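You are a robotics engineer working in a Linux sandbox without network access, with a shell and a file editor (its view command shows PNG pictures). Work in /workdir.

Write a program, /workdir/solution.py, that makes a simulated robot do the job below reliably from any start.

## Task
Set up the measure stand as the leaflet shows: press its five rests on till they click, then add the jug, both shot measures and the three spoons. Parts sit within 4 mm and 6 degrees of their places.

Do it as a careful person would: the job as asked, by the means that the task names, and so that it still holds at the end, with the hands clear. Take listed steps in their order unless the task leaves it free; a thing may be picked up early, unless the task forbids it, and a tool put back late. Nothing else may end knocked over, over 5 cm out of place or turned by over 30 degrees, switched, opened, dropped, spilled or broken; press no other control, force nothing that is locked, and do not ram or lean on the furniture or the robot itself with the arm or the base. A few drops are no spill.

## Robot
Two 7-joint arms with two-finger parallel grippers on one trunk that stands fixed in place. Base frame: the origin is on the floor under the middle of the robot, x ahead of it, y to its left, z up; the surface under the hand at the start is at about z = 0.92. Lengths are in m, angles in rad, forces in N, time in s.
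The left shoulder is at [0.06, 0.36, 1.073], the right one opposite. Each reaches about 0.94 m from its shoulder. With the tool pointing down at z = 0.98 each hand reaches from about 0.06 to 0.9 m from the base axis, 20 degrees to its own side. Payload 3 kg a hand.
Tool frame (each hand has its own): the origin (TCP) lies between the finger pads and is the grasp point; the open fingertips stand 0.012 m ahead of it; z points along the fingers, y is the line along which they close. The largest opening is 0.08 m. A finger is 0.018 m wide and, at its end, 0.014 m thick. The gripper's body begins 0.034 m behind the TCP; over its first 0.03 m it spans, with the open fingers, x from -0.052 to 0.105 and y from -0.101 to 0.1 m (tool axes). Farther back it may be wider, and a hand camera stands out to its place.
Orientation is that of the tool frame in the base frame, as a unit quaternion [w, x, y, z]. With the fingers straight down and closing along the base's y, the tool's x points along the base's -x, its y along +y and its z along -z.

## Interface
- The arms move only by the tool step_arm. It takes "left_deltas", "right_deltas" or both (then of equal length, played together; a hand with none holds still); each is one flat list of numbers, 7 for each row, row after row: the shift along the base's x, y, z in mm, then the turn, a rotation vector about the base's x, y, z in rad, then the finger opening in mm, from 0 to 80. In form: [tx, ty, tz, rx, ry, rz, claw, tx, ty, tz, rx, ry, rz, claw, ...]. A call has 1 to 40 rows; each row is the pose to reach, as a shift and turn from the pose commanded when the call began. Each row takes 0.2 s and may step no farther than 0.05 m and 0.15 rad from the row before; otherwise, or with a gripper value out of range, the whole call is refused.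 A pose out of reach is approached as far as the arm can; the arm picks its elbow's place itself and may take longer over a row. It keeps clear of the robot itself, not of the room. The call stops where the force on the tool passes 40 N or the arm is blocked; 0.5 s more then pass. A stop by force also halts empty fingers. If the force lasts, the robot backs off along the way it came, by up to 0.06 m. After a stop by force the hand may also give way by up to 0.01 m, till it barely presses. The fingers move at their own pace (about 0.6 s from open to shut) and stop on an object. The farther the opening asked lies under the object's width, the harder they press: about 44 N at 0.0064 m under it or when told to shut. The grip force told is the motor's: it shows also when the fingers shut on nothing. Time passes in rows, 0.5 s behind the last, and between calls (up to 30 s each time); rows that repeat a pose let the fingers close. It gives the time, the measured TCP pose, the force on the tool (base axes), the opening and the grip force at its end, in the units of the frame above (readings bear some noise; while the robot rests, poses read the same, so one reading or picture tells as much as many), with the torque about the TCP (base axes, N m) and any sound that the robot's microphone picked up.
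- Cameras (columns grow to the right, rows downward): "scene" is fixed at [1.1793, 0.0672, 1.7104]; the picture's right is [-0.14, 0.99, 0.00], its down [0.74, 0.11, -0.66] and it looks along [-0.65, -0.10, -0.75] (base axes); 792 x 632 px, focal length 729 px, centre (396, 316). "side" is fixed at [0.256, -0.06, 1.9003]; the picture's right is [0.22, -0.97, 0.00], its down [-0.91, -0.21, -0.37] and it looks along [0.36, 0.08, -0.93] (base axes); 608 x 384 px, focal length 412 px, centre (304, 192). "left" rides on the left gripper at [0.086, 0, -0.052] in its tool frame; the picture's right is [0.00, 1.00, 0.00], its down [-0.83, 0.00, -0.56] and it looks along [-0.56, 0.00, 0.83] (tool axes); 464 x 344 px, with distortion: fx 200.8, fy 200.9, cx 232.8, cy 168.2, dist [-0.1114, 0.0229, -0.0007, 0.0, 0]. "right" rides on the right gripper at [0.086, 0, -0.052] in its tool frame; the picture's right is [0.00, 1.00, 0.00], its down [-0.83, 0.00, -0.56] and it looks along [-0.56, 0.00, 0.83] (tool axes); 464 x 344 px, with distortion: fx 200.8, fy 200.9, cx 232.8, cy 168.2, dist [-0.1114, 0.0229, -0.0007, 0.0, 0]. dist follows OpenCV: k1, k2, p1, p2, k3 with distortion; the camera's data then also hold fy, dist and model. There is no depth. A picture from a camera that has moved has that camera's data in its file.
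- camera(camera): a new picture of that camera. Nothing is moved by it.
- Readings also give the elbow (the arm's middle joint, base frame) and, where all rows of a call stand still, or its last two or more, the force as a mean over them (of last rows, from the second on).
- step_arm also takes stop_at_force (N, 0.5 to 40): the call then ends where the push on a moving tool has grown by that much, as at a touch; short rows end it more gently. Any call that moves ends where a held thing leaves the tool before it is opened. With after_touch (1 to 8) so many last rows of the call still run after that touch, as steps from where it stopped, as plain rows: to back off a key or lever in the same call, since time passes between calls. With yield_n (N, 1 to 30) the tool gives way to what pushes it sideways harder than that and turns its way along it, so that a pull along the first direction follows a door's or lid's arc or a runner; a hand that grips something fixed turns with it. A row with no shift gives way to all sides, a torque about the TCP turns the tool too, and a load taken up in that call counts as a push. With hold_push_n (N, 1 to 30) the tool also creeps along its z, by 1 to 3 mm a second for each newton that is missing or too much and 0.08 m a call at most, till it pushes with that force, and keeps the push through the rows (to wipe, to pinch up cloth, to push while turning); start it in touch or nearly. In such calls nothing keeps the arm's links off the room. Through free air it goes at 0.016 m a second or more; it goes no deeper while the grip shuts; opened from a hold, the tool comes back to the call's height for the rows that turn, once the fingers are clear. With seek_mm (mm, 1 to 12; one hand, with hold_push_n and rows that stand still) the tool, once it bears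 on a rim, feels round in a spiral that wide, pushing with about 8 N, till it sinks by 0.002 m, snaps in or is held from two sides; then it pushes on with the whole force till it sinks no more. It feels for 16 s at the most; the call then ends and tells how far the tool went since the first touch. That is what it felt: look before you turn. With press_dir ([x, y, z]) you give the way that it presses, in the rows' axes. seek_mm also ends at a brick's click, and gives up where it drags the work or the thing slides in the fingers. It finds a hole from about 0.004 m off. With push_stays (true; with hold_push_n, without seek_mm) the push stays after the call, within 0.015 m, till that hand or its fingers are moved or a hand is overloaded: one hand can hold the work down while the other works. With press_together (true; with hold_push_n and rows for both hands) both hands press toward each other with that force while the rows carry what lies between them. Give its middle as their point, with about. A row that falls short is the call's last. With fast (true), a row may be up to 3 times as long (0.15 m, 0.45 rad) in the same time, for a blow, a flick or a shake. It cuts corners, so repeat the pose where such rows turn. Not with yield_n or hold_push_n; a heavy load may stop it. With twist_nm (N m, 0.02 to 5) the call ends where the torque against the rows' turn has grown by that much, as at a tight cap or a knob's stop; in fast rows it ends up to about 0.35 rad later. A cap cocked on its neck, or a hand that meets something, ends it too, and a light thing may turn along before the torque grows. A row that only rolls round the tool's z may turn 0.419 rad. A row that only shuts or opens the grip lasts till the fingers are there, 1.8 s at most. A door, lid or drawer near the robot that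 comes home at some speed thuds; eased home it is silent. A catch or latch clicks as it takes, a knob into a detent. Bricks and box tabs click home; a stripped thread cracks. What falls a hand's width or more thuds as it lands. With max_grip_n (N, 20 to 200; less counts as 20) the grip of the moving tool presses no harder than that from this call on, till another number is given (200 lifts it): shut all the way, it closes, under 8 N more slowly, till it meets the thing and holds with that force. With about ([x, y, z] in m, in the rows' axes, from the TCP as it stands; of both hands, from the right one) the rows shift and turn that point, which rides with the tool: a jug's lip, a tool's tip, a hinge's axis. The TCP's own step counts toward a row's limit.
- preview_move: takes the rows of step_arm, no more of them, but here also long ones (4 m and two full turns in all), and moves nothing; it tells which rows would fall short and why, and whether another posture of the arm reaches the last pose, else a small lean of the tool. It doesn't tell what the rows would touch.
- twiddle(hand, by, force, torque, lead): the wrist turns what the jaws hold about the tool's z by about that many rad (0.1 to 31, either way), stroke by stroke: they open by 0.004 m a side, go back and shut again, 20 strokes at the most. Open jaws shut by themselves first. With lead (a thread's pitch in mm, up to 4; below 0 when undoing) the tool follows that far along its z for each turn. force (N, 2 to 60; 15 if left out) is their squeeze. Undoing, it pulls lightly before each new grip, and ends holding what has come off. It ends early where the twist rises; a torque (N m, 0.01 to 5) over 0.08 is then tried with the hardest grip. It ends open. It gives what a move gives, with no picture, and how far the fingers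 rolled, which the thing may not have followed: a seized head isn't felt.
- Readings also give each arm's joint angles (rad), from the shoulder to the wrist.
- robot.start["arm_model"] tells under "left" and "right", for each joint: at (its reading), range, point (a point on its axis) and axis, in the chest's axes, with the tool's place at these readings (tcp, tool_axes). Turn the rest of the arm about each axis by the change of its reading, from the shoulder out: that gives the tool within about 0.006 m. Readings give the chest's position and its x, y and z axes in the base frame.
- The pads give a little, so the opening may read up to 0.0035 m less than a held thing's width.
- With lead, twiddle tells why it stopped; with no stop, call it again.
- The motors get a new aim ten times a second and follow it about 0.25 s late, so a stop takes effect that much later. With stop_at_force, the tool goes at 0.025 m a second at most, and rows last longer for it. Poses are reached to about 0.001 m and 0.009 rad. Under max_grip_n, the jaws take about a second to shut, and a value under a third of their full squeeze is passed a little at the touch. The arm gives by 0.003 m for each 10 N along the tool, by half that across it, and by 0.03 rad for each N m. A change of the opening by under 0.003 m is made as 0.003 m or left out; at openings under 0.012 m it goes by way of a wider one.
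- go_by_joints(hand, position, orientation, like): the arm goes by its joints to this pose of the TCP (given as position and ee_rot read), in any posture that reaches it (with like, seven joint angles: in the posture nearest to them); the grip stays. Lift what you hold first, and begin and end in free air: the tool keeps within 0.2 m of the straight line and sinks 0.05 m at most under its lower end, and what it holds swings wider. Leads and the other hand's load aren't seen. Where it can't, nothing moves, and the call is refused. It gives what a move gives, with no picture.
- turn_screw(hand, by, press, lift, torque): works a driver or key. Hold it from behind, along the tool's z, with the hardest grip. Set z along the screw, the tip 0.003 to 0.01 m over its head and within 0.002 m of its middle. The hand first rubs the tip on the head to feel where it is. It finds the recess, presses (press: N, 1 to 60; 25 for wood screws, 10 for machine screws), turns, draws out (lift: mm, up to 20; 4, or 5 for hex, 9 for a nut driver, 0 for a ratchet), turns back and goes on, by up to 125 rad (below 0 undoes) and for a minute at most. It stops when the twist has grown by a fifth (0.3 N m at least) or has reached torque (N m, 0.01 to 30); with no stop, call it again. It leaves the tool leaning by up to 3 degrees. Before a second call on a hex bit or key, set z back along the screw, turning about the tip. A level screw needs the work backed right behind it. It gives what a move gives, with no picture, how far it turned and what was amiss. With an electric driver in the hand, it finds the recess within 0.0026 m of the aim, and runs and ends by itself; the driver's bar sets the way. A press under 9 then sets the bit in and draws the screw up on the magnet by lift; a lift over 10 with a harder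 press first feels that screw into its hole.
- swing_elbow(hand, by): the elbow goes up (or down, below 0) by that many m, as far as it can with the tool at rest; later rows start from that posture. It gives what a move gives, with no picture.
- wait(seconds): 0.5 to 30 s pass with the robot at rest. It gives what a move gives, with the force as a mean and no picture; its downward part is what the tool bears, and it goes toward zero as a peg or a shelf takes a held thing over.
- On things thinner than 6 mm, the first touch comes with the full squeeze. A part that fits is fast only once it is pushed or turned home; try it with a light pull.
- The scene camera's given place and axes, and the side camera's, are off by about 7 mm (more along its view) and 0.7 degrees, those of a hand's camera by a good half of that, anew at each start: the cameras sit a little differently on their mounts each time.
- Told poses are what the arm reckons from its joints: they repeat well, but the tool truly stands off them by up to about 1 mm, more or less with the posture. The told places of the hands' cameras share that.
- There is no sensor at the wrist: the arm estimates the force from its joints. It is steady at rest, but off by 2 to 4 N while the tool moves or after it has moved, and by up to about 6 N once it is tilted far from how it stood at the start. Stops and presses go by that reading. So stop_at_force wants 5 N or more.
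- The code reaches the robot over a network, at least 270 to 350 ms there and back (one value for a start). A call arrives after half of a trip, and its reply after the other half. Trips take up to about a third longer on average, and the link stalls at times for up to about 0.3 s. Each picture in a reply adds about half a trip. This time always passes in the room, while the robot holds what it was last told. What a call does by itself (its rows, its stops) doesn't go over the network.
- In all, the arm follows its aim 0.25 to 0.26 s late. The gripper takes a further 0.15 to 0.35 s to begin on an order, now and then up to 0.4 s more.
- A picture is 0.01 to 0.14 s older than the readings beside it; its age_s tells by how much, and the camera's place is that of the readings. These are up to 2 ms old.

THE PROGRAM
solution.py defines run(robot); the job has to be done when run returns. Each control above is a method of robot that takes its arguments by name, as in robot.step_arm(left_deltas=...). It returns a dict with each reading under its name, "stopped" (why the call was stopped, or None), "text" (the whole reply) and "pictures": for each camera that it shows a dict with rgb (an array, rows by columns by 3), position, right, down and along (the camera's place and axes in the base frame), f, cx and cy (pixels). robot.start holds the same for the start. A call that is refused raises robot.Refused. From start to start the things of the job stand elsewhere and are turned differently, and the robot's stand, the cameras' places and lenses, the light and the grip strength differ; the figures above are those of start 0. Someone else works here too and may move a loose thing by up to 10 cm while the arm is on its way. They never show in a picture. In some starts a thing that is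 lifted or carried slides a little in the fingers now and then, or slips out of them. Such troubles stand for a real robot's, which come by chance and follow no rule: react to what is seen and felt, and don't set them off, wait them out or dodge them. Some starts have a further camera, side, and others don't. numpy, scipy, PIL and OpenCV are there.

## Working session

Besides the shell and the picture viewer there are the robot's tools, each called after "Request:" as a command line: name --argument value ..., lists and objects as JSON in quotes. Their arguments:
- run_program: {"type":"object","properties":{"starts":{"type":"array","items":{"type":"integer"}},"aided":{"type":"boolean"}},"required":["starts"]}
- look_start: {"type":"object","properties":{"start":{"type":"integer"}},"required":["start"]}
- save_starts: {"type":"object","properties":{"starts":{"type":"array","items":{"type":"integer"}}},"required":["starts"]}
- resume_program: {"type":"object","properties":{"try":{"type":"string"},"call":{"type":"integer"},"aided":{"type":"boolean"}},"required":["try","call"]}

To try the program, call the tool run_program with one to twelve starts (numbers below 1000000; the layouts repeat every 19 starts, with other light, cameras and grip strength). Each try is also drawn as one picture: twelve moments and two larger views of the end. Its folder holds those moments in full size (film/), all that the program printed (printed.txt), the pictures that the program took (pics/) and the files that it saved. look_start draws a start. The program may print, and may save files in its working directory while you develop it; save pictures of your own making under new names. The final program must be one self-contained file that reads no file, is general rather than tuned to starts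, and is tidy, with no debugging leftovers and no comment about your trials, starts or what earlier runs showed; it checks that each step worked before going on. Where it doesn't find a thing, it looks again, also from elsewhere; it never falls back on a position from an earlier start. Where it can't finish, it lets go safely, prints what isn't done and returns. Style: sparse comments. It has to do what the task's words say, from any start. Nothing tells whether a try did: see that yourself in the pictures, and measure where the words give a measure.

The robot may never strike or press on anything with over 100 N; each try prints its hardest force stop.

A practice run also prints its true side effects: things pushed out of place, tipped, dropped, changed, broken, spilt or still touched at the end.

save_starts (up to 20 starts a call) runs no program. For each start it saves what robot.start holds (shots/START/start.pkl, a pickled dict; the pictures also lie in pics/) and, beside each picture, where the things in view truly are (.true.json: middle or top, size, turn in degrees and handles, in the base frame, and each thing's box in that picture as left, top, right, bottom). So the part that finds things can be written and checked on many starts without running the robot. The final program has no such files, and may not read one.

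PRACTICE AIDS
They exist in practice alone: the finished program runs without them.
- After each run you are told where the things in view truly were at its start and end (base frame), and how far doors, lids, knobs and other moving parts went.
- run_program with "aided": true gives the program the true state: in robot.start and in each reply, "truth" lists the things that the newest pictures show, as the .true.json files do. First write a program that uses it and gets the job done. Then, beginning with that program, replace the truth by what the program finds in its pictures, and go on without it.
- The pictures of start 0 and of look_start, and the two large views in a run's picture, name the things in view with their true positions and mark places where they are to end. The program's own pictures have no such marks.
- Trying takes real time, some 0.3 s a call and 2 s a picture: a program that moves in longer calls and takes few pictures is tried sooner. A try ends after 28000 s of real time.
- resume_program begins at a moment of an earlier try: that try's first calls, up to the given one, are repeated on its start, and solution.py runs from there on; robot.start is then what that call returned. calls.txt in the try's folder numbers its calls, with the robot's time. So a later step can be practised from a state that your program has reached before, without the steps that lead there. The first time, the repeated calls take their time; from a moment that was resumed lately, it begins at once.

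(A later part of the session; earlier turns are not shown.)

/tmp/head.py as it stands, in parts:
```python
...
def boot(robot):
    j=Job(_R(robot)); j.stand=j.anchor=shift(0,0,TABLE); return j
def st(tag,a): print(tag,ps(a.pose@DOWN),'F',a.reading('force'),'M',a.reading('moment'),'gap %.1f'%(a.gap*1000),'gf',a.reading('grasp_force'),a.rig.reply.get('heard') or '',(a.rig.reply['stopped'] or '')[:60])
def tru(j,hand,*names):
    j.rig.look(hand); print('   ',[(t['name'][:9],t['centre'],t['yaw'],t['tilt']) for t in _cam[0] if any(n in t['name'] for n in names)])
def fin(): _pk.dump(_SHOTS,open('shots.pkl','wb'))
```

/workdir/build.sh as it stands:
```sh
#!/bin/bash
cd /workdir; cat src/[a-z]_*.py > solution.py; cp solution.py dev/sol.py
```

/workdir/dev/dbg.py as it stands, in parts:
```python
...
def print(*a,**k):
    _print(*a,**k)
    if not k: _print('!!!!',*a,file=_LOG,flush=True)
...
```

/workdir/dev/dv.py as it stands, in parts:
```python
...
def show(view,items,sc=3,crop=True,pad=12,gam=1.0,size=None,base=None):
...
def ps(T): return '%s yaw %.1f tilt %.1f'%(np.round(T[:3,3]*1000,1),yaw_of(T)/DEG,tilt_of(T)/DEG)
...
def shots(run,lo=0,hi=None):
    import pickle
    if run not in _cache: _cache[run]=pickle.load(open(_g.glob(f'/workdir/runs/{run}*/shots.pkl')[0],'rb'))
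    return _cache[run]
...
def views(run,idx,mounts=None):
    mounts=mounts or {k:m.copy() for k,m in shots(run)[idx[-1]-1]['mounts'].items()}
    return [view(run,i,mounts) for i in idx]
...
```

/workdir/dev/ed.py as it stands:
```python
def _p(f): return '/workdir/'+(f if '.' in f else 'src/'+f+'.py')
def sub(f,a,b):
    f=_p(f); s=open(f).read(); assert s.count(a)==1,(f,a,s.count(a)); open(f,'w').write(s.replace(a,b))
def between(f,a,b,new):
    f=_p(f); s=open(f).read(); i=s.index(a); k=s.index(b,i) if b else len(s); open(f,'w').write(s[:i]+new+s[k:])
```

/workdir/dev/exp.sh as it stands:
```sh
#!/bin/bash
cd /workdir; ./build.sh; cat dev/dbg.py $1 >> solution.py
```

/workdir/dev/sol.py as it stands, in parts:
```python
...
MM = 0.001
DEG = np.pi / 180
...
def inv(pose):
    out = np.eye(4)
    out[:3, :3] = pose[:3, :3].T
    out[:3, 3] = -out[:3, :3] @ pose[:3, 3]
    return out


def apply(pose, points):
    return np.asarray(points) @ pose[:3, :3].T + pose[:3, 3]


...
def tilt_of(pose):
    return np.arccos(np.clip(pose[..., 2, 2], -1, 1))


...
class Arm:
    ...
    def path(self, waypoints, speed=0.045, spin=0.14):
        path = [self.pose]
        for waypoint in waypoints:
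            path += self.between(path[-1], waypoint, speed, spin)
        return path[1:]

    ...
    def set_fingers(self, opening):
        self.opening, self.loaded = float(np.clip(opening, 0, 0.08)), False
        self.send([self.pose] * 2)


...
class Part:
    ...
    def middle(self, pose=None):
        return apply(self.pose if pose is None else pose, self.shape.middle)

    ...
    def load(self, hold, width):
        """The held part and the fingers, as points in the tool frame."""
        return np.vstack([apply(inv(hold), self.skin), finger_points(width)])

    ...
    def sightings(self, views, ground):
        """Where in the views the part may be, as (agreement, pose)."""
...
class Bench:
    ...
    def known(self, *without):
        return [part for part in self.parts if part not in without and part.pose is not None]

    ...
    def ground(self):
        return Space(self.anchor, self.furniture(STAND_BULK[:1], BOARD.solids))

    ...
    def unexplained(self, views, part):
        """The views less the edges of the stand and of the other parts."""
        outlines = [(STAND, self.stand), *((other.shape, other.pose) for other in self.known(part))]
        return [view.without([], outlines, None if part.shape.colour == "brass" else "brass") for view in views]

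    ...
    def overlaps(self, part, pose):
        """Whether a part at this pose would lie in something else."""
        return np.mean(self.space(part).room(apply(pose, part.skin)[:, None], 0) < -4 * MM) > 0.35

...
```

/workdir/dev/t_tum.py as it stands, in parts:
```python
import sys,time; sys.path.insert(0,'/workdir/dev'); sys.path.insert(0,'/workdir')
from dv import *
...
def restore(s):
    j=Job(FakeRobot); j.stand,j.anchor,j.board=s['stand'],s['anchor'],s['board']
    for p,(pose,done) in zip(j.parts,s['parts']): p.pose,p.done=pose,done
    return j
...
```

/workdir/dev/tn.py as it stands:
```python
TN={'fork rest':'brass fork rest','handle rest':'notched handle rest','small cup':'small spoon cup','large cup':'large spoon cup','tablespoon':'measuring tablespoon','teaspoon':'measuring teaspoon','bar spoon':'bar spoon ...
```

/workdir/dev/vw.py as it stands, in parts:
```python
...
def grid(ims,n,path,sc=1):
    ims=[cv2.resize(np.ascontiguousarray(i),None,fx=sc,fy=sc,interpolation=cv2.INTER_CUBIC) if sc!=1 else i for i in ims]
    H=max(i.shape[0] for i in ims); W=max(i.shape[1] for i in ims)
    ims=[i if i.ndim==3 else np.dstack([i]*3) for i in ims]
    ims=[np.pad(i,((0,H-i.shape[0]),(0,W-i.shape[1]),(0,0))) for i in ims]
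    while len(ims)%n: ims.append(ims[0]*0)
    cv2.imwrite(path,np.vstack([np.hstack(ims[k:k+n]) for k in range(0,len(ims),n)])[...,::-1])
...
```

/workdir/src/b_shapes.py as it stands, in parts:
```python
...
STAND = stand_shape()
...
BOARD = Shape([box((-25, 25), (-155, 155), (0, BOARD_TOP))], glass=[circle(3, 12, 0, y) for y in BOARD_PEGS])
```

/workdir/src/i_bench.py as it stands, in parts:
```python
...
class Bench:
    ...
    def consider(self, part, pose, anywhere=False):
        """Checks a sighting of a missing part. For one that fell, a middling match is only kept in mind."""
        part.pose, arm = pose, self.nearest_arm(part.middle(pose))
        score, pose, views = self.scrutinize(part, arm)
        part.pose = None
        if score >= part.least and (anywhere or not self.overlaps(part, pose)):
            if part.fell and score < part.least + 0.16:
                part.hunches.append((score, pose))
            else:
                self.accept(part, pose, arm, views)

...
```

```bash
cd /workdir && export OMP_NUM_THREADS=1 && cat > /tmp/e1.py <<'EOF'
import sys; sys.path.insert(0,'/workdir/dev')
from ed import *
sub('i_bench','''        """The views less the edges of the stand and of the other parts."""
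        outlines = [(STAND, self.stand), *((other.shape, other.pose) for other in self.known(part))]
''','''        """The views less the edges of the stand, the board and the other parts."""
        outlines = [(STAND, self.stand), (BOARD, self.board), *((other.shape, other.pose) for other in self.known(part))]
        outlines = [(shape, pose) for shape, pose in outlines if pose is not None]
''')
EOF
python3 /tmp/e1.py && ./build.sh; cat > /tmp/t2.py <<'EOF'
import sys; sys.path.insert(0,'/workdir/dev')
from t_tum import *
V=views('019_start83',[158,159,160,161]); j=restore(V[0].s); part=j.parts[5]; part.fell=True
print([v.s['tag'] for v in V])
t=[t for s in V for t in s.s['truth'] if t['name']==TN[part.name]][-1]; print(t, apply(inv(j.stand),t['centre']))
t0=time.time()
S=part.sightings(j.unexplained(V,part),j.ground())
for sc,pose in S:
    print('%.2f'%sc,ps(inv(j.stand)@pose),np.round((part.middle(pose)-t['centre'])*1000))
print(time.time()-t0)
grid([show(v,[(part.shape,p) for _,p in S]+[(BOARD,j.board)],size=(520,364),pad=400) for v in V],2,'/workdir/v/a.png',1)
EOF
python3 /tmp/t2.py; grep -n "def outline_map" -A22 src/d_find.py; grep -n "^def agreement" -A22 src/*.py; grep -n "^BOARD\|^STAND" src/b_shapes.py
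```

```text
['find_missing:tablespoon', 'find_missing:tablespoon', 'find_missing:tablespoon', 'find_missing:tablespoon']
{'name': 'measuring tablespoon', 'centre': [0.29, 0.046, 0.931], 'size': [0.111, 0.039, 0.021], 'yaw': -88.0, 'tilt': 69, 'foot_top_z': [0.903, 0.959]} [-0.34739111  0.19077298  0.0121384 ]
0.39 [-224.8   22.7   16.3] yaw -171.0 tilt 65.6 [ 132. -204.    2.]
0.46 [-231.   -52.4   13. ] yaw -172.1 tilt 70.9 [ 126. -279.   -0.]
0.51 [-97.  149.2  10.3] yaw -166.1 tilt 62.5 [265. -76.  -2.]
0.41 [-231.8  -75.8   12.7] yaw -21.4 tilt 71.1 [ 131. -235.   -4.]
0.47 [-228.5    2.6   12.4] yaw -172.5 tilt 72.6 [ 129. -224.   -1.]
0.41 [-227.6  -25.5   13.4] yaw -162.3 tilt 61.4 [ 131. -250.   -5.]
10.425276756286621
20:def outline_map(shape, lie, views):
21-    """Where a shape's rim, or else its outline from above, is found in the views."""
22-    if lie[2, 2] > 0.7:
23-        path = shape.wires[0][0]
24-        points, tangents = (path[1:] + path[:-1]) / 2, np.diff(path, axis=0)
25-    else:
26-        points, tangents, _ = shape.edges(inv(shift(0, 0, 1) @ DOWN) @ lie, 3 * MM)
27-    points, tangents = apply(lie, points), tangents @ lie[:3, :3].T
28-    layers = [view.from_above(view.rgb, TABLE + np.median(points[:, 2])) for view in views]
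29-    field = sum(edge_field(rgb) * weight[..., None] for rgb, weight in layers)
30-    field /= (sum(weight for _, weight in layers) + 0.3)[..., None]
31-    radii = np.hypot(points[:, 0], points[:, 1])
32-    half, best = int(radii.max() / CELL) + 2, np.zeros(GRID, np.float32)
33-    for yaw in np.arange(0, 2 * np.pi, 0.003 / np.clip(np.ptp(radii), 0.0001, 0.02)):
34-        cells = np.round(apply(turn(Z * yaw), points)[:, :2] / CELL).astype(int) + half
35-        doubled = np.exp(-2j * (np.arctan2(tangents[:, 1], tangents[:, 0]) + yaw)) / len(points)
36-        kernel = np.zeros((2 * half + 1, 2 * half + 1), complex)
37-        np.add.at(kernel, tuple(cells.T), doubled)
38-        best = np.maximum(best, cv2.filter2D(field[..., 0], -1, kernel.real) + cv2.filter2D(field[..., 1], -1, kernel.imag))
39-    return best
40-
41-
42-def sweep(shape, poses, views, slides=np.zeros((1, 3))):
src/d_find.py:68:def agreement(shape, pose, views):
src/d_find.py-69-    """The share of a shape's edges that the pictures show, less where its colour is missing."""
src/d_find.py-70-    found = count = 0
src/d_find.py-71-    for view in views:
src/d_find.py-72-        contour = Contour(shape, pose, view)
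src/d_find.py-73-        if shape.colour:
src/d_find.py-74-            contour.keep(contour.signs != 0)
src/d_find.py-75-        if len(contour.uv) < 4:
src/d_find.py-76-            continue
src/d_find.py-77-        gap, strength = contour.search(view, 1.5)
src/d_find.py-78-        value = ramp(strength, 0.25, 0.55) * np.exp(-(gap / 1.2) ** 2)
src/d_find.py-79-        if shape.colour == "glitter":
src/d_find.py-80-            value *= pick(view.tone("glitter"), contour.uv)
src/d_find.py-81-        if shape.colour in ("black", "brass"):
src/d_find.py-82-            inside = view.cover([apply(pose, s) for s in shape.solids]) & view.clear
src/d_find.py-83-            beside = pick(view.tone(shape.colour), contour.uv + 2.5 * contour.normal)
src/d_find.py-84-            value *= (1 - 0.6 * beside) * ramp(view.tone(shape.colour)[inside].sum() / (inside.sum() + 1), 0.2, 0.65)
src/d_find.py-85-        found, count = found + value.sum(), count + len(value)
src/d_find.py-86-    return found / (count + 10)
src/d_find.py-87-
src/d_find.py-88-
src/d_find.py-89-def find_slab(shape, colour, views):
src/d_find.py-90-    """A long board lying on the table, roughly crosswise."""
120:STAND_TOP, PEG_TOP = 14, 21.7
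137:STAND = stand_shape()
138:STAND_BULK = [box((-67.5, 67.5), (-165, 165), (0, STAND_TOP)), *(circle(3, PEG_TOP, *peg) for peg in PEGS),
140:BOARD_TOP, BOARD_PEGS = 8, (135, 90, 35, -25, -73, -137)
141:BOARD = Shape([box((-25, 25), (-155, 155), (0, BOARD_TOP))], glass=[circle(3, 12, 0, y) for y in BOARD_PEGS])
```

View /workdir/v/a.png

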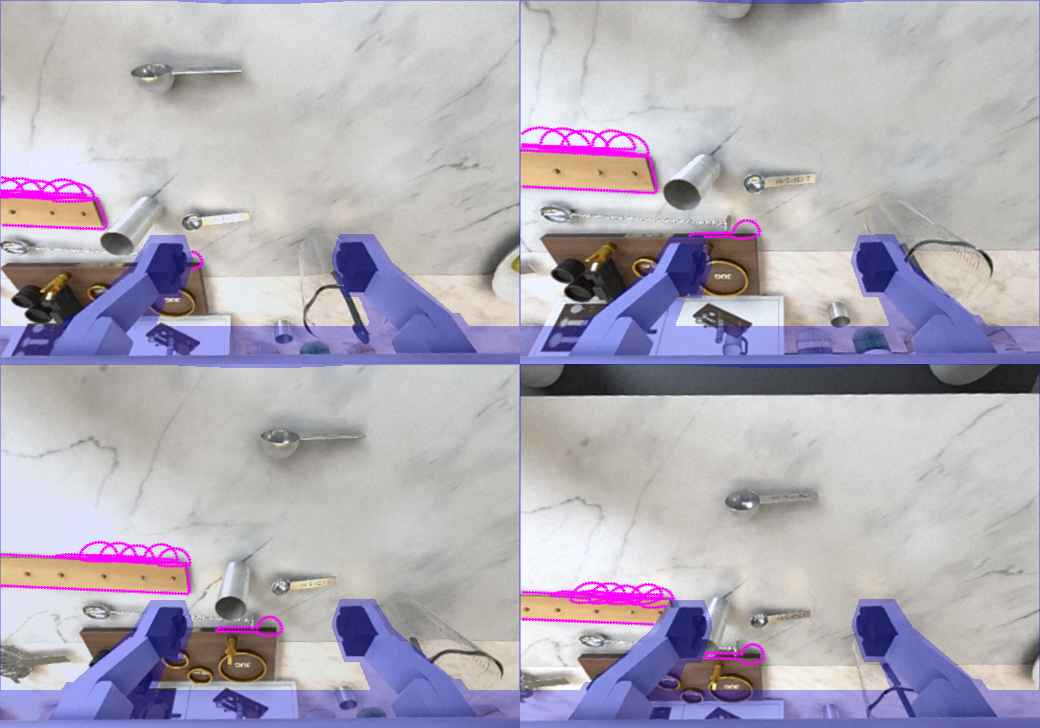

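```bash
cd /workdir && export OMP_NUM_THREADS=1 && cat > /tmp/e1.py <<'EOF'
import sys; sys.path.insert(0,'/workdir/dev')
from ed import *
sub('d_find','''    radii = np.hypot(points[:, 0], points[:, 1])
''','''    radii, doubled = np.hypot(points[:, 0], points[:, 1]), np.exp(-2j * np.arctan2(tangents[:, 1], tangents[:, 0]))
    # Each direction counts alike, or any long straight edge would match.
    doubled /= (np.abs(doubled - doubled[:, None]) < 0.5).sum(1)
    doubled /= np.abs(doubled).sum()
''')
sub('d_find','''        doubled = np.exp(-2j * (np.arctan2(tangents[:, 1], tangents[:, 0]) + yaw)) / len(points)
''','')
sub('d_find','''tuple(cells.T), doubled)''','''tuple(cells.T), doubled * np.exp(-2j * yaw))''')
EOF
python3 /tmp/e1.py && ./build.sh; python3 /tmp/t2.py; grep -n "def bar_spoon_shape" -A12 src/b_shapes.py; grep -n "def jug_shape" -A14 src/b_shapes.py; cat dev/t_find.py
```

```text
['find_missing:tablespoon', 'find_missing:tablespoon', 'find_missing:tablespoon', 'find_missing:tablespoon']
{'name': 'measuring tablespoon', 'centre': [0.29, 0.046, 0.931], 'size': [0.111, 0.039, 0.021], 'yaw': -88.0, 'tilt': 69, 'foot_top_z': [0.903, 0.959]} [-0.34739111  0.19077298  0.0121384 ]
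0.44 [-179.9   18.4   25.6] yaw 162.4 tilt 148.5 [ 156. -207.    3.]
0.34 [-208.4   74.2   12.8] yaw -176.7 tilt 69.7 [ 144. -153.   -4.]
0.73 [-334.3  155.5   12.6] yaw 6.9 tilt 68.5 [ 2. -0. -0.]
0.35 [-181.    17.1   21.4] yaw -161.1 tilt 69.2 [ 181. -207.    6.]
0.38 [-192.4   99.2   14.3] yaw -131.1 tilt 78.7 [ 187. -108.    4.]
0.55 [-157.2  170.6   23.4] yaw -178.8 tilt 175.3 [188.  13.  -2.]
10.201761960983276
95:def bar_spoon_shape():
96-    """Its origin is the middle of the shaft."""
97-    def rod(radius, start, end, n):
98-        return lathe([(radius, start), (radius, end)], n=n)[:, [0, 2, 1]]
99-
100-    bowl = np.vstack([circle(14 * np.sin(a), 1 - 8.5 * np.cos(a), 0, -116, 21 * np.sin(a), 28)
101-                      for a in np.linspace(0.2, np.pi / 2, 4)])
102-    return Shape([bowl, rod(1.8, -96, 136, 8), rod(12.8, 134.8, 136.8, 24)],
103-                 [loop(circle(13.3, 1, 0, -116, 20.3))], "glitter")
104-
105-
106-def jug_shape():
107-    """Its handle points along y; of the clear body only the rim shows."""
106:def jug_shape():
107-    """Its handle points along y; of the clear body only the rim shows."""
108-    def rim(radius):
109-        points = circle(radius, 108, n=72)
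110-        spout = np.exp(-(np.arctan2(points[:, 0], -points[:, 1]) / (18 * DEG)) ** 2)
111-        points[:, :2] *= 1 + spout[:, None] * 12.3 / radius
112-        return points
113-
114-    ball = lathe([(5.9 * np.sin(a), 5.9 * np.cos(a)) for a in np.linspace(0.15, 3, 7)], n=12)
115-    path = np.array([(0, 54, 98.8), (0, 75, 99), (0, 90.4, 88), (0, 90, 65), (0, 87.2, 36), (0, 72, 27.7), (0, 47, 24)])
116-    handle = [np.vstack([ball + a * MM, ball + b * MM]) for a, b in zip(path, path[1:])]
117-    return Shape(handle, [loop(rim(51), Z, 1), loop(rim(48.6), Z, -1)], "dark", [np.vstack([circle(38, 0), rim(51)])])
118-
119-
120-STAND_TOP, PEG_TOP = 14, 21.7
import sys; sys.path.insert(0,'/workdir/dev'); sys.path.insert(0,'/workdir')
from dv import *
from truth import truth
import glob,time,re
TN={'fork rest':'brass fork rest','handle rest':'notched handle rest','small cup':'small spoon cup','large cup':'large spoon cup','tablespoon':'measuring tablespoon','teaspoon':'measuring teaspoon','bar spoon':'bar spoon','single measure':'single shot measure','double measure':'double shot measure','jug':'measuring jug'}
def err(part,pose,T):
    m=part.middle(pose); return min(np.linalg.norm((m-t['centre'])[:2]) for t in T if t['name']==TN[part.name])*1000
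def one(f):
    n=int(re.search(r'start(\d+)',f)[1])
    if sys.argv[1:] and str(n) not in sys.argv[1:]: return
    T=truth(n%19); A=loadrun(f); V=[v for v in A if v.tag=='survey']; S=A[0].stand
    B=find_slab(BOARD,'beech',V); line='%d B%s '%(n,[np.round((B[:2,3]-t['centre'][:2])*1000).tolist() for t in T if 'board' in t['name']])
    sp=Space(S,[apply(B,BOARD.solids[0]),apply(S,STAND_BULK[0])]); t=time.time()
    for part in make_parts()[1:]:
        F=sorted(part.sightings(V,sp),key=lambda x:-x[0]); good=[a for a,p in F if err(part,p,T)<9]; bad=[a for a,p in F if err(part,p,T)>=9]
        line+='%s %s/%d '%(part.name[:2],','.join('%d'%(100*a) for a in good[:2 if 'fork' in part.name else 1]),100*max(bad+[0]))
    print(line,'%.0fs'%(time.time()-t),flush=True)
if __name__=='__main__':
    from multiprocessing import Pool
    Pool(2).map(one,sorted(glob.glob('/workdir/runs/00[89]*/shots.pkl')),1)
```

```bash
cd /workdir && export OMP_NUM_THREADS=1 && cat > /tmp/t3.py <<'EOF'
import sys,glob,re; sys.path.insert(0,'/workdir/dev')
from t_tum import *
def one(run):
    S=pickle.load(open('/workdir/runs/%s/shots.pkl'%run,'rb')); out=[]
    i=0
    while i<len(S)-4:
        tag=S[i]['tag']
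        if tag.startswith('find_missing:') and S[i-1]['tag']!=tag and all(s['tag']==tag for s in S[i:i+4]):
            V=views(run,list(range(i,i+4))); j=restore(V[0].s)
            part=[p for p in j.parts if p.name==tag.split(':')[1] and p.pose is None]
            T=[t for s in V for t in s.s['truth'] or [] if t['name']==TN[tag.split(':')[1]]]
            if part and T and not part[0].clicks:
                part=part[0]; part.fell=True; t=T[-1]
                F=part.sightings(j.unexplained(V,part),j.ground())
                e=lambda p:np.linalg.norm((part.middle(p)-t['centre'])[:2])
                print(run,i,part.name,'tt',t['tilt'],'good',['%.2f t%d'%(a,tilt_of(p)/DEG) for a,p in F if e(p)<.012],'bad %.2f'%max([a for a,p in F if e(p)>=.012 and not j.overlaps(part,p)]+[0]),flush=True)
        i+=1
from multiprocessing import Pool
Pool(2).map(one,[d.split('/')[-1] for d in sorted(glob.glob('/workdir/runs/01[79]_*'))],1)
EOF
timeout 550 python3 /tmp/t3.py
```

```text
(no output)
```

```bash
cd /workdir && export OMP_NUM_THREADS=1 && python3 - <<'EOF'
import pickle
S=pickle.load(open('/workdir/runs/019_start83/shots.pkl','rb'))
print([(i,s['tag']) for i,s in enumerate(S)][155:166], [p[0] is None for p in S[158]['parts']], [t['name'] for t in S[158]['truth']])
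EOF
cat dev/tn.py; grep -n "def views" -A8 dev/dv.py
```

```text
[(155, 'examine:tablespoon'), (156, 'approach:tablespoon'), (157, 'find_missing:tablespoon'), (158, 'find_missing:tablespoon'), (159, 'find_missing:tablespoon'), (160, 'find_missing:tablespoon'), (161, 'examine:tablespoon'), (162, 'examine:tablespoon'), (163, 'examine:tablespoon'), (164, 'examine:tablespoon'), (165, 'examine:tablespoon')] [False, False, False, False, False, True, False, False, False, False, False] ['walnut measure stand', 'measuring jug', 'double shot measure', 'single shot measure', 'measuring tablespoon', 'measuring teaspoon', 'bar spoon', 'brass fork rest', 'brass fork rest', 'large spoon cup', 'small spoon cup', 'notched handle rest', 'ice tongs', 'narrow parts board', 'cocktail strainer', 'measure stand leaflet']
TN={'fork rest':'brass fork rest','handle rest':'notched handle rest','small cup':'small spoon cup','large cup':'large spoon cup','tablespoon':'measuring tablespoon','teaspoon':'measuring teaspoon','bar spoon':'bar spoon','single measure':'single shot measure','double measure':'double shot measure','jug':'measuring jug'}
84:def views(run,idx,mounts=None):
85-    mounts=mounts or {k:m.copy() for k,m in shots(run)[idx[-1]-1]['mounts'].items()}
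86-    return [view(run,i,mounts) for i in idx]
87-def pics(run,idx,n=4,sc=0.8,crop=None):
88-    ims=[]
89-    for i in idx:
90-        im=dec([shots(run)[i-1]])[0]['rgb'].copy()
91-        if crop: im=im[crop[1]:crop[3],crop[0]:crop[2]].copy()
92-        cv2.putText(im,str(i),(5,20),0,0.6,(255,0,255),2); ims.append(im)
```

```bash
cd /workdir && export OMP_NUM_THREADS=1 && sed -i 's/list(range(i,i+4))/list(range(i+1,i+5))/' /tmp/t3.py && cp /tmp/t3.py dev/t_refind.py && timeout 570 python3 /tmp/t3.py
```

```text
017_start72 31 teaspoon tt 179 good ['0.85 t179'] bad 0.54
017_start73 34 tablespoon tt 12 good ['0.74 t12'] bad 0.37
017_start72 86 teaspoon tt 179 good ['0.85 t179'] bad 0.54
017_start73 46 jug tt 83 good ['0.73 t83', '0.51 t80'] bad 0.39
017_start72 98 jug tt 83 good ['0.76 t82', '0.54 t83'] bad 0.43
017_start74 31 jug tt 83 good ['0.72 t83'] bad 0.58
017_start72 120 tablespoon tt 180 good ['0.92 t178'] bad 0.50
017_start74 48 teaspoon tt 179 good ['0.83 t178', '0.64 t176'] bad 0.46
017_start74 124 single measure tt 90 good ['0.51 t96', '0.41 t93'] bad 0.42
017_start74 133 single measure tt 180 good ['0.79 t1'] bad 0.29
017_start74 141 single measure tt 90 good ['0.37 t3', '0.32 t96'] bad 0.48
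017_start75 31 jug tt 83 good ['0.76 t83', '0.66 t82', '0.42 t82'] bad 0.42
017_start75 48 tablespoon tt 12 good ['0.79 t12'] bad 0.59
017_start76 31 jug tt 83 good ['0.80 t83', '0.68 t81'] bad 0.44
017_start75 58 teaspoon tt 9 good ['0.79 t165'] bad 0.52
017_start76 65 teaspoon tt 179 good ['0.80 t179'] bad 0.66
017_start75 72 teaspoon tt 179 good ['0.80 t179', '0.65 t176'] bad 0.56
017_start75 141 single measure tt 180 good ['0.74 t2'] bad 0.23
017_start77 34 jug tt 83 good ['0.70 t82', '0.65 t79'] bad 0.38
017_start78 31 tablespoon tt 12 good ['0.71 t12', '0.55 t178'] bad 0.44
017_start77 51 tablespoon tt 12 good ['0.72 t10'] bad 0.54
017_start77 66 single measure tt 90 good ['0.28 t99', '0.33 t92'] bad 0.44
017_start77 78 single measure tt 0 good ['0.77 t0'] bad 0.38
017_start78 48 jug tt 83 good ['0.73 t83', '0.48 t83'] bad 0.35
017_start78 67 single measure tt 0 good ['0.75 t1'] bad 0.29
017_start78 80 single measure tt 0 good ['0.70 t1', '0.40 t91'] bad 0.44
017_start79 31 jug tt 83 good ['0.74 t83', '0.73 t82'] bad 0.45
019_start80 88 tablespoon tt 12 good ['0.82 t12', '0.63 t14'] bad 0.64
017_start79 48 tablespoon tt 180 good ['0.64 t175'] bad 0.61
019_start80 123 teaspoon tt 179 good ['0.79 t179'] bad 0.57
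019_start80 220 single measure tt 0 good ['0.79 t1', '0.47 t96'] bad 0.45
017_start79 74 tablespoon tt 180 good [] bad 0.48
019_start81 100 bar spoon tt 0 good ['0.58 t5'] bad 0.42
019_start81 150 teaspoon tt 179 good ['0.84 t178', '0.66 t179', '0.45 t81'] bad 0.39
017_start79 90 tablespoon tt 180 good [] bad 0.56
019_start81 171 teaspoon tt 9 good ['0.79 t172'] bad 0.61
019_start82 75 tablespoon tt 180 good ['0.90 t179'] bad 0.62
019_start83 146 tablespoon tt 12 good ['0.82 t170'] bad 0.47
019_start82 92 tablespoon tt 12 good ['0.79 t11'] bad 0.69
019_start83 157 tablespoon tt 69 good ['0.73 t68'] bad 0.55
019_start82 120 teaspoon tt 179 good ['0.81 t179', '0.64 t179'] bad 0.60
019_start82 137 teaspoon tt 9 good ['0.78 t9', '0.72 t171'] bad 0.57
019_start83 167 tablespoon tt 69 good [] bad 0.58
019_start84 77 tablespoon tt 180 good ['0.76 t178'] bad 0.62
019_start85 85 tablespoon tt 180 good ['0.81 t177'] bad 0.67
019_start84 94 tablespoon tt 12 good ['0.77 t11'] bad 0.50
019_start85 102 tablespoon tt 180 good ['0.83 t176'] bad 0.64
019_start84 114 teaspoon tt 179 good ['0.82 t179'] bad 0.66
019_start85 119 tablespoon tt 180 good ['0.88 t179', '0.54 t74'] bad 0.41
019_start86 81 tablespoon tt 0 good ['0.74 t8'] bad 0.66
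019_start85 168 tablespoon tt 180 good ['0.81 t177'] bad 0.66
019_start85 185 tablespoon tt 12 good ['0.75 t12'] bad 0.61
019_start87 98 tablespoon tt 12 good ['0.74 t12'] bad 0.61
019_start85 238 single measure tt 0 good ['0.79 t0'] bad 0.42
019_start87 110 tablespoon tt 12 good ['0.77 t10'] bad 0.61
```

```bash
cd /workdir && export OMP_NUM_THREADS=1 && sed -i 's/score < part.least + 0.16/score < part.least + 0.2/' src/i_bench.py && ./build.sh && grep -c SHOVE runs/01[679]*/log.txt | grep -v ":0" | tr '\n' ' '; echo; grep -h -A3 "SHOVE fork" runs/01[679]*/log.txt | sed -e 's/\([0-9]\)\.[0-9]\([ )]\)/\1\2/g' | cut -c1-120 | head -40; grep -n -B4 -A3 "passed\|40 N\|limit" runs/019_start88/log.txt | cut -c1-200 | head -30
```

```text
runs/016_start68/log.txt:11 runs/017_start72/log.txt:5 runs/017_start74/log.txt:6 runs/017_start75/log.txt:7 runs/017_start76/log.txt:3 runs/019_start80/log.txt:1 runs/019_start81/log.txt:3 runs/019_start83/log.txt:24 runs/019_start85/log.txt:9 runs/019_start87/log.txt:3 runs/019_start88/log.txt:1 
 155 SHOVE fork rest r (-213 -198 20 y89 t0) [-20.   0.]
 188 examine fork rest r #33 0.86 (-229 -178 7 y67 t84) err[0, 0, 0] ty179 tt85 
 188 MOVE fork rest r c4 (-230 -200 17 y89 t26) -> (-319 -111 23 y89 t54) w17/23 r4
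 216     . r {'stop_at_force': 6} (-320 -112 24 y89 t54) F [-2.1, -0.6, -0.8] the force on the tool changed by as much a
--
 224 SHOVE fork rest l (-138 -196 19 y-89 t0) [20.  0.]
 259 examine fork rest l #41 0.80 (-129 -177 8 y8 t89) err[-1, -1, 1] ty-180 tt90 
 259 SHOVE fork rest l (-129 -196 20 y-89 t0) [20.  0.]
 295 examine fork rest l #45 0.63 (-111 -176 7 y114 t84) err[-1, -1, 1] ty4 tt85 
 316 examine fork rest r #48 0.76 (-109 -175 6 y114 t84) err[0, 1, 0] ty4 tt85 
 316 MOVE fork rest r c5 (-109 -197 16 y92 t26) -> (-316 -12 23 y62 t54) w17/29 r4
--
 365 SHOVE fork rest r (-123 -218 19 y90 t0) [20.  0.]
 413   tumbled fork rest #60 0 0.62 (-107 -239 8 y-23 t89) err[-1, -2, 1] ty0 tt90 1s
 413 examine fork rest l #60 0.62 (-107 -239 8 y155 t89) err[-1, -2, 1] ty0 tt90 
 413 MOVE fork rest l c0 (-107 -217 13 y-90 t0) -> (-320 -17 14 y-90 t0) w17/29 r0
--
 318 SHOVE fork rest r (-144 40 21 y-29 t0) [10. 17.]
 360 examine fork rest l #51 0.75 (-124 47 8 y-16 t91) err[0, -1, -1] ty-120 tt90 
 360 MOVE fork rest l c6 (-144 58 17 y-29 t20) -> (-302 141 20 y-29 t20) w17/23 r2
 402 examine fork rest l #56 0.82 (-288 126 8 y-113 t89) err[0, 0, 0] ty-122 tt90 
--
 158 SHOVE fork rest r (-206 -204 20 y134 t0) [-14. -14.]
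 208 examine fork rest l #33 0.83 (-209 -233 8 y-167 t90) err[1, 1, 1] ty-160 tt90 
 231 examine fork rest r #36 0.73 (-209 -234 7 y-171 t90) err[0, -1, 0] ty-160 tt90 
 231 SHOVE fork rest r (-217 -217 20 y104 t0) [-19.  -5.]
 264 examine fork rest r #40 0.80 (-222 -237 7 y-172 t89) err[0, 0, 0] ty-164 tt90 
 264 MOVE fork rest r c5 (-228 -216 17 y-73 t31) -> (-310 -82 23 y-13 t54) w17/29 r4
 308 examine fork rest r #45 0.83 (-318 -80 -0 y69 t0) err[0, 0, 0] ty-22 tt0 
--
 353 SHOVE fork rest r (-208 -28 21 y105 t0) [-19.  -5.]
 361   hover #51 GONE 0.00 err[32, -70, 0] ty3 tt90
!!!! The fork rest: it is not where it was
 371 LOSE fork rest 0.00
--
 294 SHOVE fork rest r (-148 -257 20 y75 t0) [19. -5.]
 332 examine fork rest r #43 0.77 (-129 -248 6 y94 t84) err[0, 1, 0] ty-13 tt85 
 332 MOVE fork rest r c4 (-131 -256 12 y73 t0) -> (-327 -72 14 y133 t0) w17/23 r6
 374 examine fork rest r #48 0.79 (-332 -66 6 y158 t84) err[0, 1, -1] ty46 tt85 
36- 565 FINAL large cup r c0.4 (-181.6 -93.0 23.7 y73.9 t1.1) -> (37.3 -135.0 30.5 y7.9 t0.0) w43/56 r0
37- 590   stand #71 True 0.84 (-0.4 -0.1 0.1 y-0.2 t0.0)
38- 600     . r {'hold_push_n': 30} (38.2 -135.1 26.9 y8.0 t0.8) F [-6.7, -2.0, 29.5]  snap 
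39- 602   pressed [ 0.9 -0.1 -3.6] 3.9
40: 603     . r {} (38.0 -135.2 28.0 y7.9 t0.4) F [1.2, 0.4, 0.5] the force on the tool passed its limit at 40 N (the readings are from   
41- 604 === SCENARIO tablespoon
42- 623 examine tablespoon l #74 0.75 (-37.5 188.4 2.1 y1.9 t12.2) err[0, 0, -1] ty-87.0 tt12 
43- 623 MOVE tablespoon l c0.3 (-38.8 224.3 19.1 y-88.0 t0.4) -> (-220.0 399.6 17.3 y-88.0 t0.1) w15/27 r0
```

```bash
cd /workdir && cat src/e_arm.py src/f_space.py
```

```text
# ---------------------------------------------------------------- arms

def tool_pose(position, yaw=0.0, pitch=0.0, roll=0.0):
    """Fingers down; a positive pitch swings them toward the camera's side."""
    return shift(position) @ turn(Z * yaw) @ turn(X * roll) @ turn(Y * pitch) @ DOWN


class Arm:
    def __init__(self, rig, hand):
        self.rig, self.hand = rig, hand
        self.side = 1 if hand == "left" else -1
        self.opening, self.loaded, self.shunned = 0.08, False, []
        self.parking = tool_pose([0.35, 0.55 * self.side, 1.22])
        start = rig.robot.start
        self.shoulder = start["chest position"] + start["arm_model"][hand]["point"][0] @ np.array(start["chest axes"])

    def reading(self, name):
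        return np.array(self.rig.reply[f"{self.hand}_{name}"], float)

    @property
    def pose(self):
        pose = shift(self.reading("position"))
        pose[:3, :3] = Rotation.from_quat(np.roll(self.reading("ee_rot"), -1)).as_matrix()
        return pose

    @property
    def gap(self):
        return float(self.reading("finger_gap"))

    @property
    def empty(self):
        return self.gap < 0.7 * MM or "left the tool" in str(self.rig.reply.get("stopped"))

    def wrist(self, poses):
        """Where the forearm ends at these tool poses."""
        along = poses[..., :3, 2]
        flange = poses[..., :3, 3] - 0.207 * along
        back = self.shoulder - flange
        return flange + 0.088 * unit(back - (back * along).sum(-1, keepdims=True) * along)

    def stretch(self, poses):
        """How far the arm is stretched at these tool poses: 0 is folded, 1 is straight."""
        return (np.linalg.norm(self.wrist(poses) - self.shoulder, axis=-1) - 0.22) / (0.719 - 0.22)

    def reaches(self, poses):
        return np.abs(self.stretch(poses) - 0.53) < 0.45

    def elbow_room(self, poses):
        """How far the wrist is from the other arm's shoulder."""
        ends = (self.wrist(poses), poses[..., :3, 3] - 0.207 * poses[..., :3, 2])
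        return np.min([np.linalg.norm(end[..., :2] - self.shoulder[:2] * [1, -1], axis=-1) for end in ends], 0)

    def twist(self, poses):
        """How far the wrist is wound from the middle of its range."""
        reach = poses[..., :3, 3] - self.shoulder
        return wrap(yaw_of(poses @ DOWN) - np.arctan2(reach[..., 1], reach[..., 0]) + self.side * np.pi / 4)

    def wind(self, pose):
        """The pose's yaw, counted within the wrist's range, and its lean."""
        reach = pose[:3, 3] - self.shoulder
        yaw = np.arctan2(reach[1], reach[0]) - self.side * np.pi / 4 + self.twist(pose)
        return yaw, Rotation.from_matrix((turn(-Z * yaw) @ pose @ DOWN)[:3, :3]).as_rotvec()

    def between(self, a, b, speed=0.045, spin=0.14):
        """Poses from a to b that never wind the wrist past its ends."""
        (yaw_a, lean_a), (yaw_b, lean_b) = self.wind(a), self.wind(b)
        if abs(wrap(yaw_b - yaw_a)) < 0.3:
            yaw_b = yaw_a + wrap(yaw_b - yaw_a)
        n = int(max(distance(a, b)[0] / speed, (abs(yaw_b - yaw_a) + np.linalg.norm(lean_b - lean_a)) / spin)) + 1
        return [shift(a[:3, 3] + k * (b - a)[:3, 3]) @ turn(Z * (yaw_a + k * (yaw_b - yaw_a)))
                @ turn(lean_a + k * (lean_b - lean_a)) @ DOWN for k in np.arange(1, n + 1) / n]

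    def path(self, waypoints, speed=0.045, spin=0.14):
        path = [self.pose]
        for waypoint in waypoints:
            path += self.between(path[-1], waypoint, speed, spin)
        return path[1:]

    def rows(self, poses):
        here, rows, last = self.pose, [], np.zeros(3)
        for pose in poses:
            step = offset(here, pose)
            last = min((step[:3] + k * 2 * np.pi * unit(step[:3]) for k in (0, 1, -1)),
                       key=lambda vector: np.linalg.norm(vector - last))
            rows += [*(step[3:] / MM), *last, self.opening / MM]
        return {f"{self.hand}_deltas": [float(x) for x in rows]}

    def send(self, poses, **options):
        for i in range(0, len(poses), 20):
            rows = self.rows(self.between(self.pose, poses[i], 0.048, 0.145)[:-1] + poses[i:i + 20])
            reply = self.rig.call("step_arm", **rows, **options)
            if self.loaded and self.empty:
                self.loaded = False
                raise Trouble("it slipped out of the fingers")
            if reply["stopped"]:
                break
        return reply

    def move(self, *waypoints, speed=0.045, **options):
        return self.send(self.path(waypoints, speed), **options)

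    def can_follow(self, waypoints):
        try:
            reply = self.rig.robot.preview_move(**self.rows(self.path(waypoints, 0.2, 0.6)))
        except self.rig.robot.Refused:
            return False
        return "would fall short" not in reply["text"]

    def touch(self, target, force):
        """Goes gently toward a pose; gives how far short of it something stopped the tool."""
        self.move(target, speed=0.005, stop_at_force=force)
        return distance(self.pose, target)[0]

    def push(self, force, **options):
        return self.send([self.pose] * 10, hold_push_n=force, press_dir=[0, 0, -1], **options)

    def relax(self):
        """Takes back what the aim lies beyond a thing that the tool presses down on."""
        load = self.reading("force")[2]
        if load > 6:
            self.send([shift(Z * 0.55 * MM * (load - 3)) @ self.pose] * 2)

    def unwind(self):
        self.rig.call("go_by_joints", hand=self.hand, position=self.pose[:3, 3].tolist(), orientation=[0, 0, 1, 0],
                      like=[-0.5, -0.6, 0, 2.3, 0, 1.3, -0.5])

    def settle(self, target):
        """Takes out what the arm lags behind its aim."""
        for _ in range(3):
            gone, turned = distance(self.pose, target)
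            if gone < 0.45 * MM and turned < 0.006 or gone > 0.01:
                return
            self.send([target])

    def set_fingers(self, opening):
        self.opening, self.loaded = float(np.clip(opening, 0, 0.08)), False
        self.send([self.pose] * 2)


class Rig:
    """The robot, with its latest reply."""

    def __init__(self, robot):
        self.robot, self.reply = robot, robot.start
        self.arms = {hand: Arm(self, hand) for hand in HANDS}
        self.mounts = {hand: np.eye(4) for hand in HANDS}
        self.clicked, self.pops = False, []

    def call(self, name, **arguments):
        try:
            self.reply = getattr(self.robot, name)(**arguments)
        except self.robot.Refused as refusal:
            raise Trouble(f"{name} was refused: {refusal}")
        heard = str(self.reply.get("heard"))
        self.clicked |= "snap" in heard or "click" in heard
        if "pop" in heard:
            self.pops += [arm.pose[:3, 3] for arm in self.arms.values()]
        return self.reply

    def look(self, hand):
        arm = self.arms[hand]
        picture = self.robot.camera(camera=hand)["pictures"][hand]
        return View(picture, hand, arm.pose, arm.gap, self.mounts)


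# ---------------------------------------------------------------- free space

LEAFLET = [box((x, 215), (-212, 212), (max((x - 78) / 0.51, 30),)) for x in range(79, 215, 2)]
# The bar's other things, in the stand's frame: bottles and shaker behind, tools and fruit at the sides.
SURROUNDINGS = [*(circle(41, 300, 224, y) for y in (273, 393, 503)), box((224, 400), (-900, 900), (300,)),
                box((184, 400), (560, 900), (300,)), box((148, 224), (-900, -212), (200,)),
                box((-60, 150), (-900, -203), (16,)), box((-152, 0), (-900, -323), (24,)),
                box((-250, 200), (610, 900), (80,))]
FRONT_EDGE = -0.45


def skin(solid, spacing):
    """Points all over a convex solid."""
    points = []
    for a, b, c in solid[ConvexHull(solid, qhull_options="QJ").simplices]:
        n = int(np.linalg.norm([b - a, c - b, a - c], axis=1).max() / spacing) + 1
        i, j = np.triu_indices(n + 1)
        points.append(a + (np.outer(i, b - a) + np.outer(j - i, c - a)) / n)
    points = np.vstack([solid, *points])
    thinned = np.unique(np.round(points / spacing).astype(int), axis=0, return_index=True)[1]
    return np.vstack([solid, points[thinned]])


CAMERA = apply(shift(0.086, 0, -0.052) @ turn(-Y * 34 * DEG), box((-13, 13), (-13, 13), (0, -26)))
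BODY = np.vstack([skin(solid, 0.011) for solid in (
    box((-32, 32), (-102, 102), (-35, -100)), box((-52, -32), (-18, 18), (-45.5, -100)),
    CAMERA, box((32, 108), (-13, 13), (-75, -125)))]
    + [skin(lathe([(45, -100), (62, -150), (75, -270)], n=16), 0.025)])
FINGER = np.vstack([skin(solid, 0.004) for solid in finger_solids(0)[:3]])


def finger_points(gap):
    finger = FINGER + Y * gap / 2
    return np.vstack([finger, finger * [1, -1, 1]])


FINGER_SWEEP = np.vstack([finger_points(gap) for gap in (0, 0.04, 0.08)])


def cell(points):
    """The rows and columns of the table's grid that lie under these points."""
    return tuple(np.clip(((points[..., k] - AREA[0, k]) / CELL + 0.5).astype(np.int32), 0, GRID[k] - 1) for k in (0, 1))


def height_map(solids):
    heights = np.zeros(GRID, np.float32)
    for solid in sorted(solids, key=lambda s: s[:, 2].max()):
        hull = cv2.convexHull(((solid[:, :2] - AREA[0]) / CELL)[:, ::-1].astype(np.float32))
        cv2.fillConvexPoly(heights, np.round(hull * 8).astype(np.int32), float(solid[:, 2].max() - TABLE), shift=3)
    return heights


class Space:
    """A height map of what stands on the table; it is open where none of the bar's other things is."""

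    def __init__(self, anchor, solids):
        foreign = height_map(apply(anchor, solid) for solid in LEAFLET + SURROUNDINGS)
        self.open, self.heights = foreign == 0, np.maximum(foreign, height_map(solids))
        self.grown = {0: self.heights}

    def height(self, spot):
        return self.heights[cell(spot)]

    def levels(self, spot, radius, highest):
        """The heights over the table at which something near this spot may rest."""
        reach = int(radius / CELL)
        i, j = np.clip((spot[:2] - AREA[0]) / CELL, reach, np.array(GRID) - reach - 1).astype(int)
        near = np.minimum(self.heights[i - reach:i + reach + 1, j - reach:j + reach + 1], highest)
        return np.arange(near.min(), near.max() + 0.002, 0.004)

    def room(self, points, margin):
        """How far the lowest of these points is over what lies within the margin (in cells) of it."""
        if margin not in self.grown:
            reach = np.arange(-margin, margin + 1)
            disc = np.hypot(*np.meshgrid(reach, reach)) <= margin + 0.3
            self.grown[margin] = cv2.dilate(self.heights, disc.astype(np.uint8))
        return (points[..., 2] - TABLE - self.grown[margin][cell(points)]).min(-1)

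    def room_at(self, poses, points, margin):
        poses = np.asarray(poses, np.float32)
        return self.room(points.astype(np.float32) @ poses[..., :3, :3].swapaxes(-1, -2) + poses[..., None, :3, 3], margin)

    def safe_height(self, poses, load=None):
        """The least heights of the TCP at which the hand, open or with its load, passes freely."""
        poses = np.asarray(poses)
        points, spare = (FINGER_SWEEP, 0.01) if load is None else (load, 0.02)
        return poses[..., 2, 3] - np.minimum(self.room_at(poses, BODY, 7) - 0.016, self.room_at(poses, points, 5) - spare)

    def above(self, pose, rise=0.0, load=None):
        """The first free pose straight over this one."""
        return at_height(shift(Z * rise) @ pose, self.safe_height(pose, load))

    def route(self, arm, start, goal, load=None):
        """Poses that lead up, across and down, no higher than need be."""
        ways = []
        for corner in (goal, shift((start - goal)[:3, 3]) @ goal, shift((goal - start)[:3, 3]) @ start):
            way = [start, *arm.between(start, corner, 0.03), *arm.between(corner, goal, 0.03)]
            heights = maximum_filter1d(self.safe_height(way, load), 3)
            if load is None and distance(start, goal)[0] > 0.12:
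                heights = np.maximum(heights, TABLE + 0.135)
            heights = np.minimum(np.maximum.accumulate(heights), np.maximum.accumulate(heights[::-1])[::-1])
            way = [at_height(pose, height) for pose, height in zip(way, heights)]
            ways.append((heights.max() + 0.015 * bool(ways) + (not arm.reaches(np.array(way)).all()), way))
        return min(ways, key=first)[1]


def at_height(pose, height):
    return shift(0, 0, max(height - pose[2, 3], 0)) @ pose
```

```bash
cd /workdir && sed -n 332,342p runs/019_start88/calls.txt | cut -c1-260; cat dev/head.py; grep -n "def finger_solids" -A10 src/b_shapes.py; grep -h -B3 "limit at 40" runs/01[5679]*/log.txt | grep "pressed\|hold_push" | cut -c1-130
```

```text
332 592.5 s step_arm
333 593.5 s step_arm
334 594.6 s step_arm
335 597.3 s step_arm
336 600.2 s step_arm
337 601.5 s step_arm
338 602.6 s step_arm
339 604.5 s step_arm
340 606.0 s step_arm
341 610.8 s step_arm
342 612.3 s step_arm
class _R:
    def __init__(s,robot):
        s.r=robot; s.Refused=robot.Refused; s.start=dict(robot.start)
        s.start.setdefault('arm_model',{'left':{'point':[[0.06,0.36,0.0]]},'right':{'point':[[0.06,-0.36,0.0]]}})
    def __getattr__(s,k): return getattr(s.r,k)
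def boot(robot):
    j=Job(_R(robot)); j.stand=j.anchor=shift(0,0,TABLE); return j
def st(tag,a): print(tag,ps(a.pose@DOWN),'F',a.reading('force'),'M',a.reading('moment'),'gap %.1f'%(a.gap*1000),'gf',a.reading('grasp_force'),a.rig.reply.get('heard') or '',(a.rig.reply['stopped'] or '')[:60])
def tru(j,hand,*names):
    j.rig.look(hand); print('   ',[(t['name'][:9],t['centre'],t['yaw'],t['tilt']) for t in _cam[0] if any(n in t['name'] for n in names)])
def fin(): _pk.dump(_SHOTS,open('shots.pkl','wb'))
61:def finger_solids(gap):
62-    """The fingers in the tool frame."""
63-    half = gap / MM / 2
64-    finger = [np.vstack([box((-9, 9), (half, half + 14), (12,)), box((-9, 9), (half, half + 15), (-6,))]),
65-              np.vstack([box((-9, 9), (half + 7, half + 15), (-4,)), box((-10.5, 10.5), (half + 8, half + 26.5), (-28,))]),
66-              box((-10.5, 10.5), (half, half + 26.5), (-24, -40))]
67-    return finger + [solid * [1, -1, 1] for solid in finger]
68-
69-
70-def fork_shape():
71-    corners = ((3, 24.3), (8.3, 24.3), (10.3, 37.9), (8.3, 37.9), (3, 30.8))
 941     . r {'hold_push_n': 30} (36.8 -135.3 29.3 y8.3 t0.8) F [-11.9, -5.5, 29.2]  snap 
 942   pressed [-0.4 -0.3 -1.2] 14.2
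 558     . r {'hold_push_n': 30} (37.5 -135.2 28.6 y18.3 t1.0) F [-12.1, -3.0, 29.6]  snap 
 559   pressed [ 0.3 -0.2 -1.9] 7.6
 653     . r {'hold_push_n': 30} (37.8 -135.2 29.1 y3.5 t1.0) F [-8.2, -6.5, 30.2]  snap 
 654   pressed [ 0.5 -0.2 -1.4] 4.1
 600     . r {'hold_push_n': 30} (38.2 -135.1 26.9 y8.0 t0.8) F [-6.7, -2.0, 29.5]  snap 
 602   pressed [ 0.9 -0.1 -3.6] 3.9
```

```bash
cd /workdir && cat > /tmp/e.py <<'EOF'

def run(robot):
    j=boot(robot); a=j.rig.arms['right']; a.opening=0
    st('start',a)
    g=a.gap
    for d in (3.2,6.4,9.6,13):
        a.set_fingers(g+d*MM); st('open %.1f'%d,a)
        if a.rig.reply['stopped']: print(a.rig.reply['stopped']); break
    tru(j,'right','cup','handle','stand'); fin()
EOF
dev/exp.sh "dev/head.py /tmp/e.py"
```

```text
(no output)
```

Request:
resume_program --try "019_start88" --call 337 --aided true

```text
start 88: the program ran to its end; ended at 610 s after 5 calls; force stops 0; side effects: ms base is still touched; picture: runs/020_start88/film.png
truly, at the start (base frame, m): walnut measure stand middle [0.686, -0.048, 0.931], turned -90.0 degrees; measuring jug middle [0.668, 0.35, 0.974], turned 113.0 degrees; double shot measure middle [0.516, 0.024, 0.958], turned -93.0 degrees; single shot measure middle [0.712, 0.208, 0.933], turned -167.0 degrees; measuring tablespoon middle [0.647, 0.178, 0.925], turned -87.0 degrees; measuring teaspoon middle [0.516, 0.162, 0.923], turned -47.0 degrees; bar spoon middle [0.584, -0.076, 0.932], turned -89.0 degrees; brass fork rest middle [0.509, -0.041, 0.947], turned -92.0 degrees; brass fork rest middle [0.535, -0.311, 0.928], turned -11.0 degrees; large spoon cup middle [0.505, -0.141, 0.937], turned -92.0 degrees; small spoon cup middle [0.503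, -0.201, 0.939], turned -92.0 degrees; notched handle rest middle [0.501, -0.281, 0.945], turned -2.0 degrees; vodka bottle cap middle [0.912, 0.225, 1.196], turned -82.0 degrees; vodka bottle middle [0.912, 0.225, 1.061], turned -82.0 degrees; apple liqueur bottle middle [0.906, 0.345, 1.044], turned -94.0 degrees; narrow parts board middle [0.504, -0.176, 0.926], turned -92.0 degrees
truly, at the end (base frame, m): walnut measure stand middle [0.687, -0.047, 0.931], turned -90.0 degrees; measuring jug middle [0.668, 0.35, 0.974], turned 113.0 degrees; double shot measure middle [0.516, 0.024, 0.958], turned -93.0 degrees; single shot measure middle [0.712, 0.208, 0.933], turned -167.0 degrees; measuring tablespoon middle [0.647, 0.178, 0.925], turned -87.0 degrees; measuring teaspoon middle [0.516, 0.162, 0.923], turned -47.0 degrees; bar spoon middle [0.584, -0.076, 0.932], turned -89.0 degrees; brass fork rest middle [0.634, 0.043, 0.953], turned -90.0 degrees; brass fork rest middle [0.635, -0.107, 0.953], turned -89.0 degrees; large spoon cup middle [0.724, -0.182, 0.943], turned -158.0 degrees; small spoon cup middle [0.677, -0.182, 0.945], turned -156.0 degrees; notched handle rest middle [0.701, -0.122, 0.951], turned -90.0 degrees; cocktail strainer middle [0.694, -0.338, 0.927], turned -82.0 degrees; measure stand leaflet middle [0.862, -0.05, 1.053], turned -90.0 degrees; narrow parts board middle [0.505, -0.177, 0.926], turned -92.0 degrees; cocktail shaker middle [0.885, -0.365, 0.988], turned -90.0 degrees
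truly, parts that move: syrup pump slides from 0 (shut) to 20 (open) mm: -0 at the start, -0 to -0 on the way, -0 at the end
start (725.3 -181.9 946.7 y8.3 t0.6) F [ 2.2 -1.3  3.9] M [-0.11 -0.09 -0.05] gap 41.5 gf 33.8  
open 3.2 (725.5 -181.4 946.6 y8.1 t0.1) F [0.7 0.6 4.1] M [-0.03  0.1  -0.04] gap 44.5 gf 0.1  
open 6.4 (725.4 -181.3 946.6 y8.1 t0.0) F [1.1 0.8 0.1] M [-0.12  0.16 -0.03] gap 47.5 gf 0.1  
open 9.6 (725.4 -181.3 946.6 y8.1 t0.0) F [1.2 0.8 0.1] M [-0.12  0.14 -0.03] gap 51.5 gf 0.1  
open 13.0 (725.4 -181.3 946.6 y8.1 t0.0) F [1.1 0.8 0. ] M [-0.12  0.15 -0.03] gap 54.5 gf 0.1  
    [('walnut me', [0.687, -0.047, 0.931], -90.0, 0), ('large spo', [0.724, -0.182, 0.943], -158.0, 0), ('small spo', [0.677, -0.182, 0.945], -156.0, 0), ('notched h', [0.701, -0.122, 0.951], -90.0, 0), ('measure s', [0.862, -0.05, 1.053], -90.0, 0)]
```

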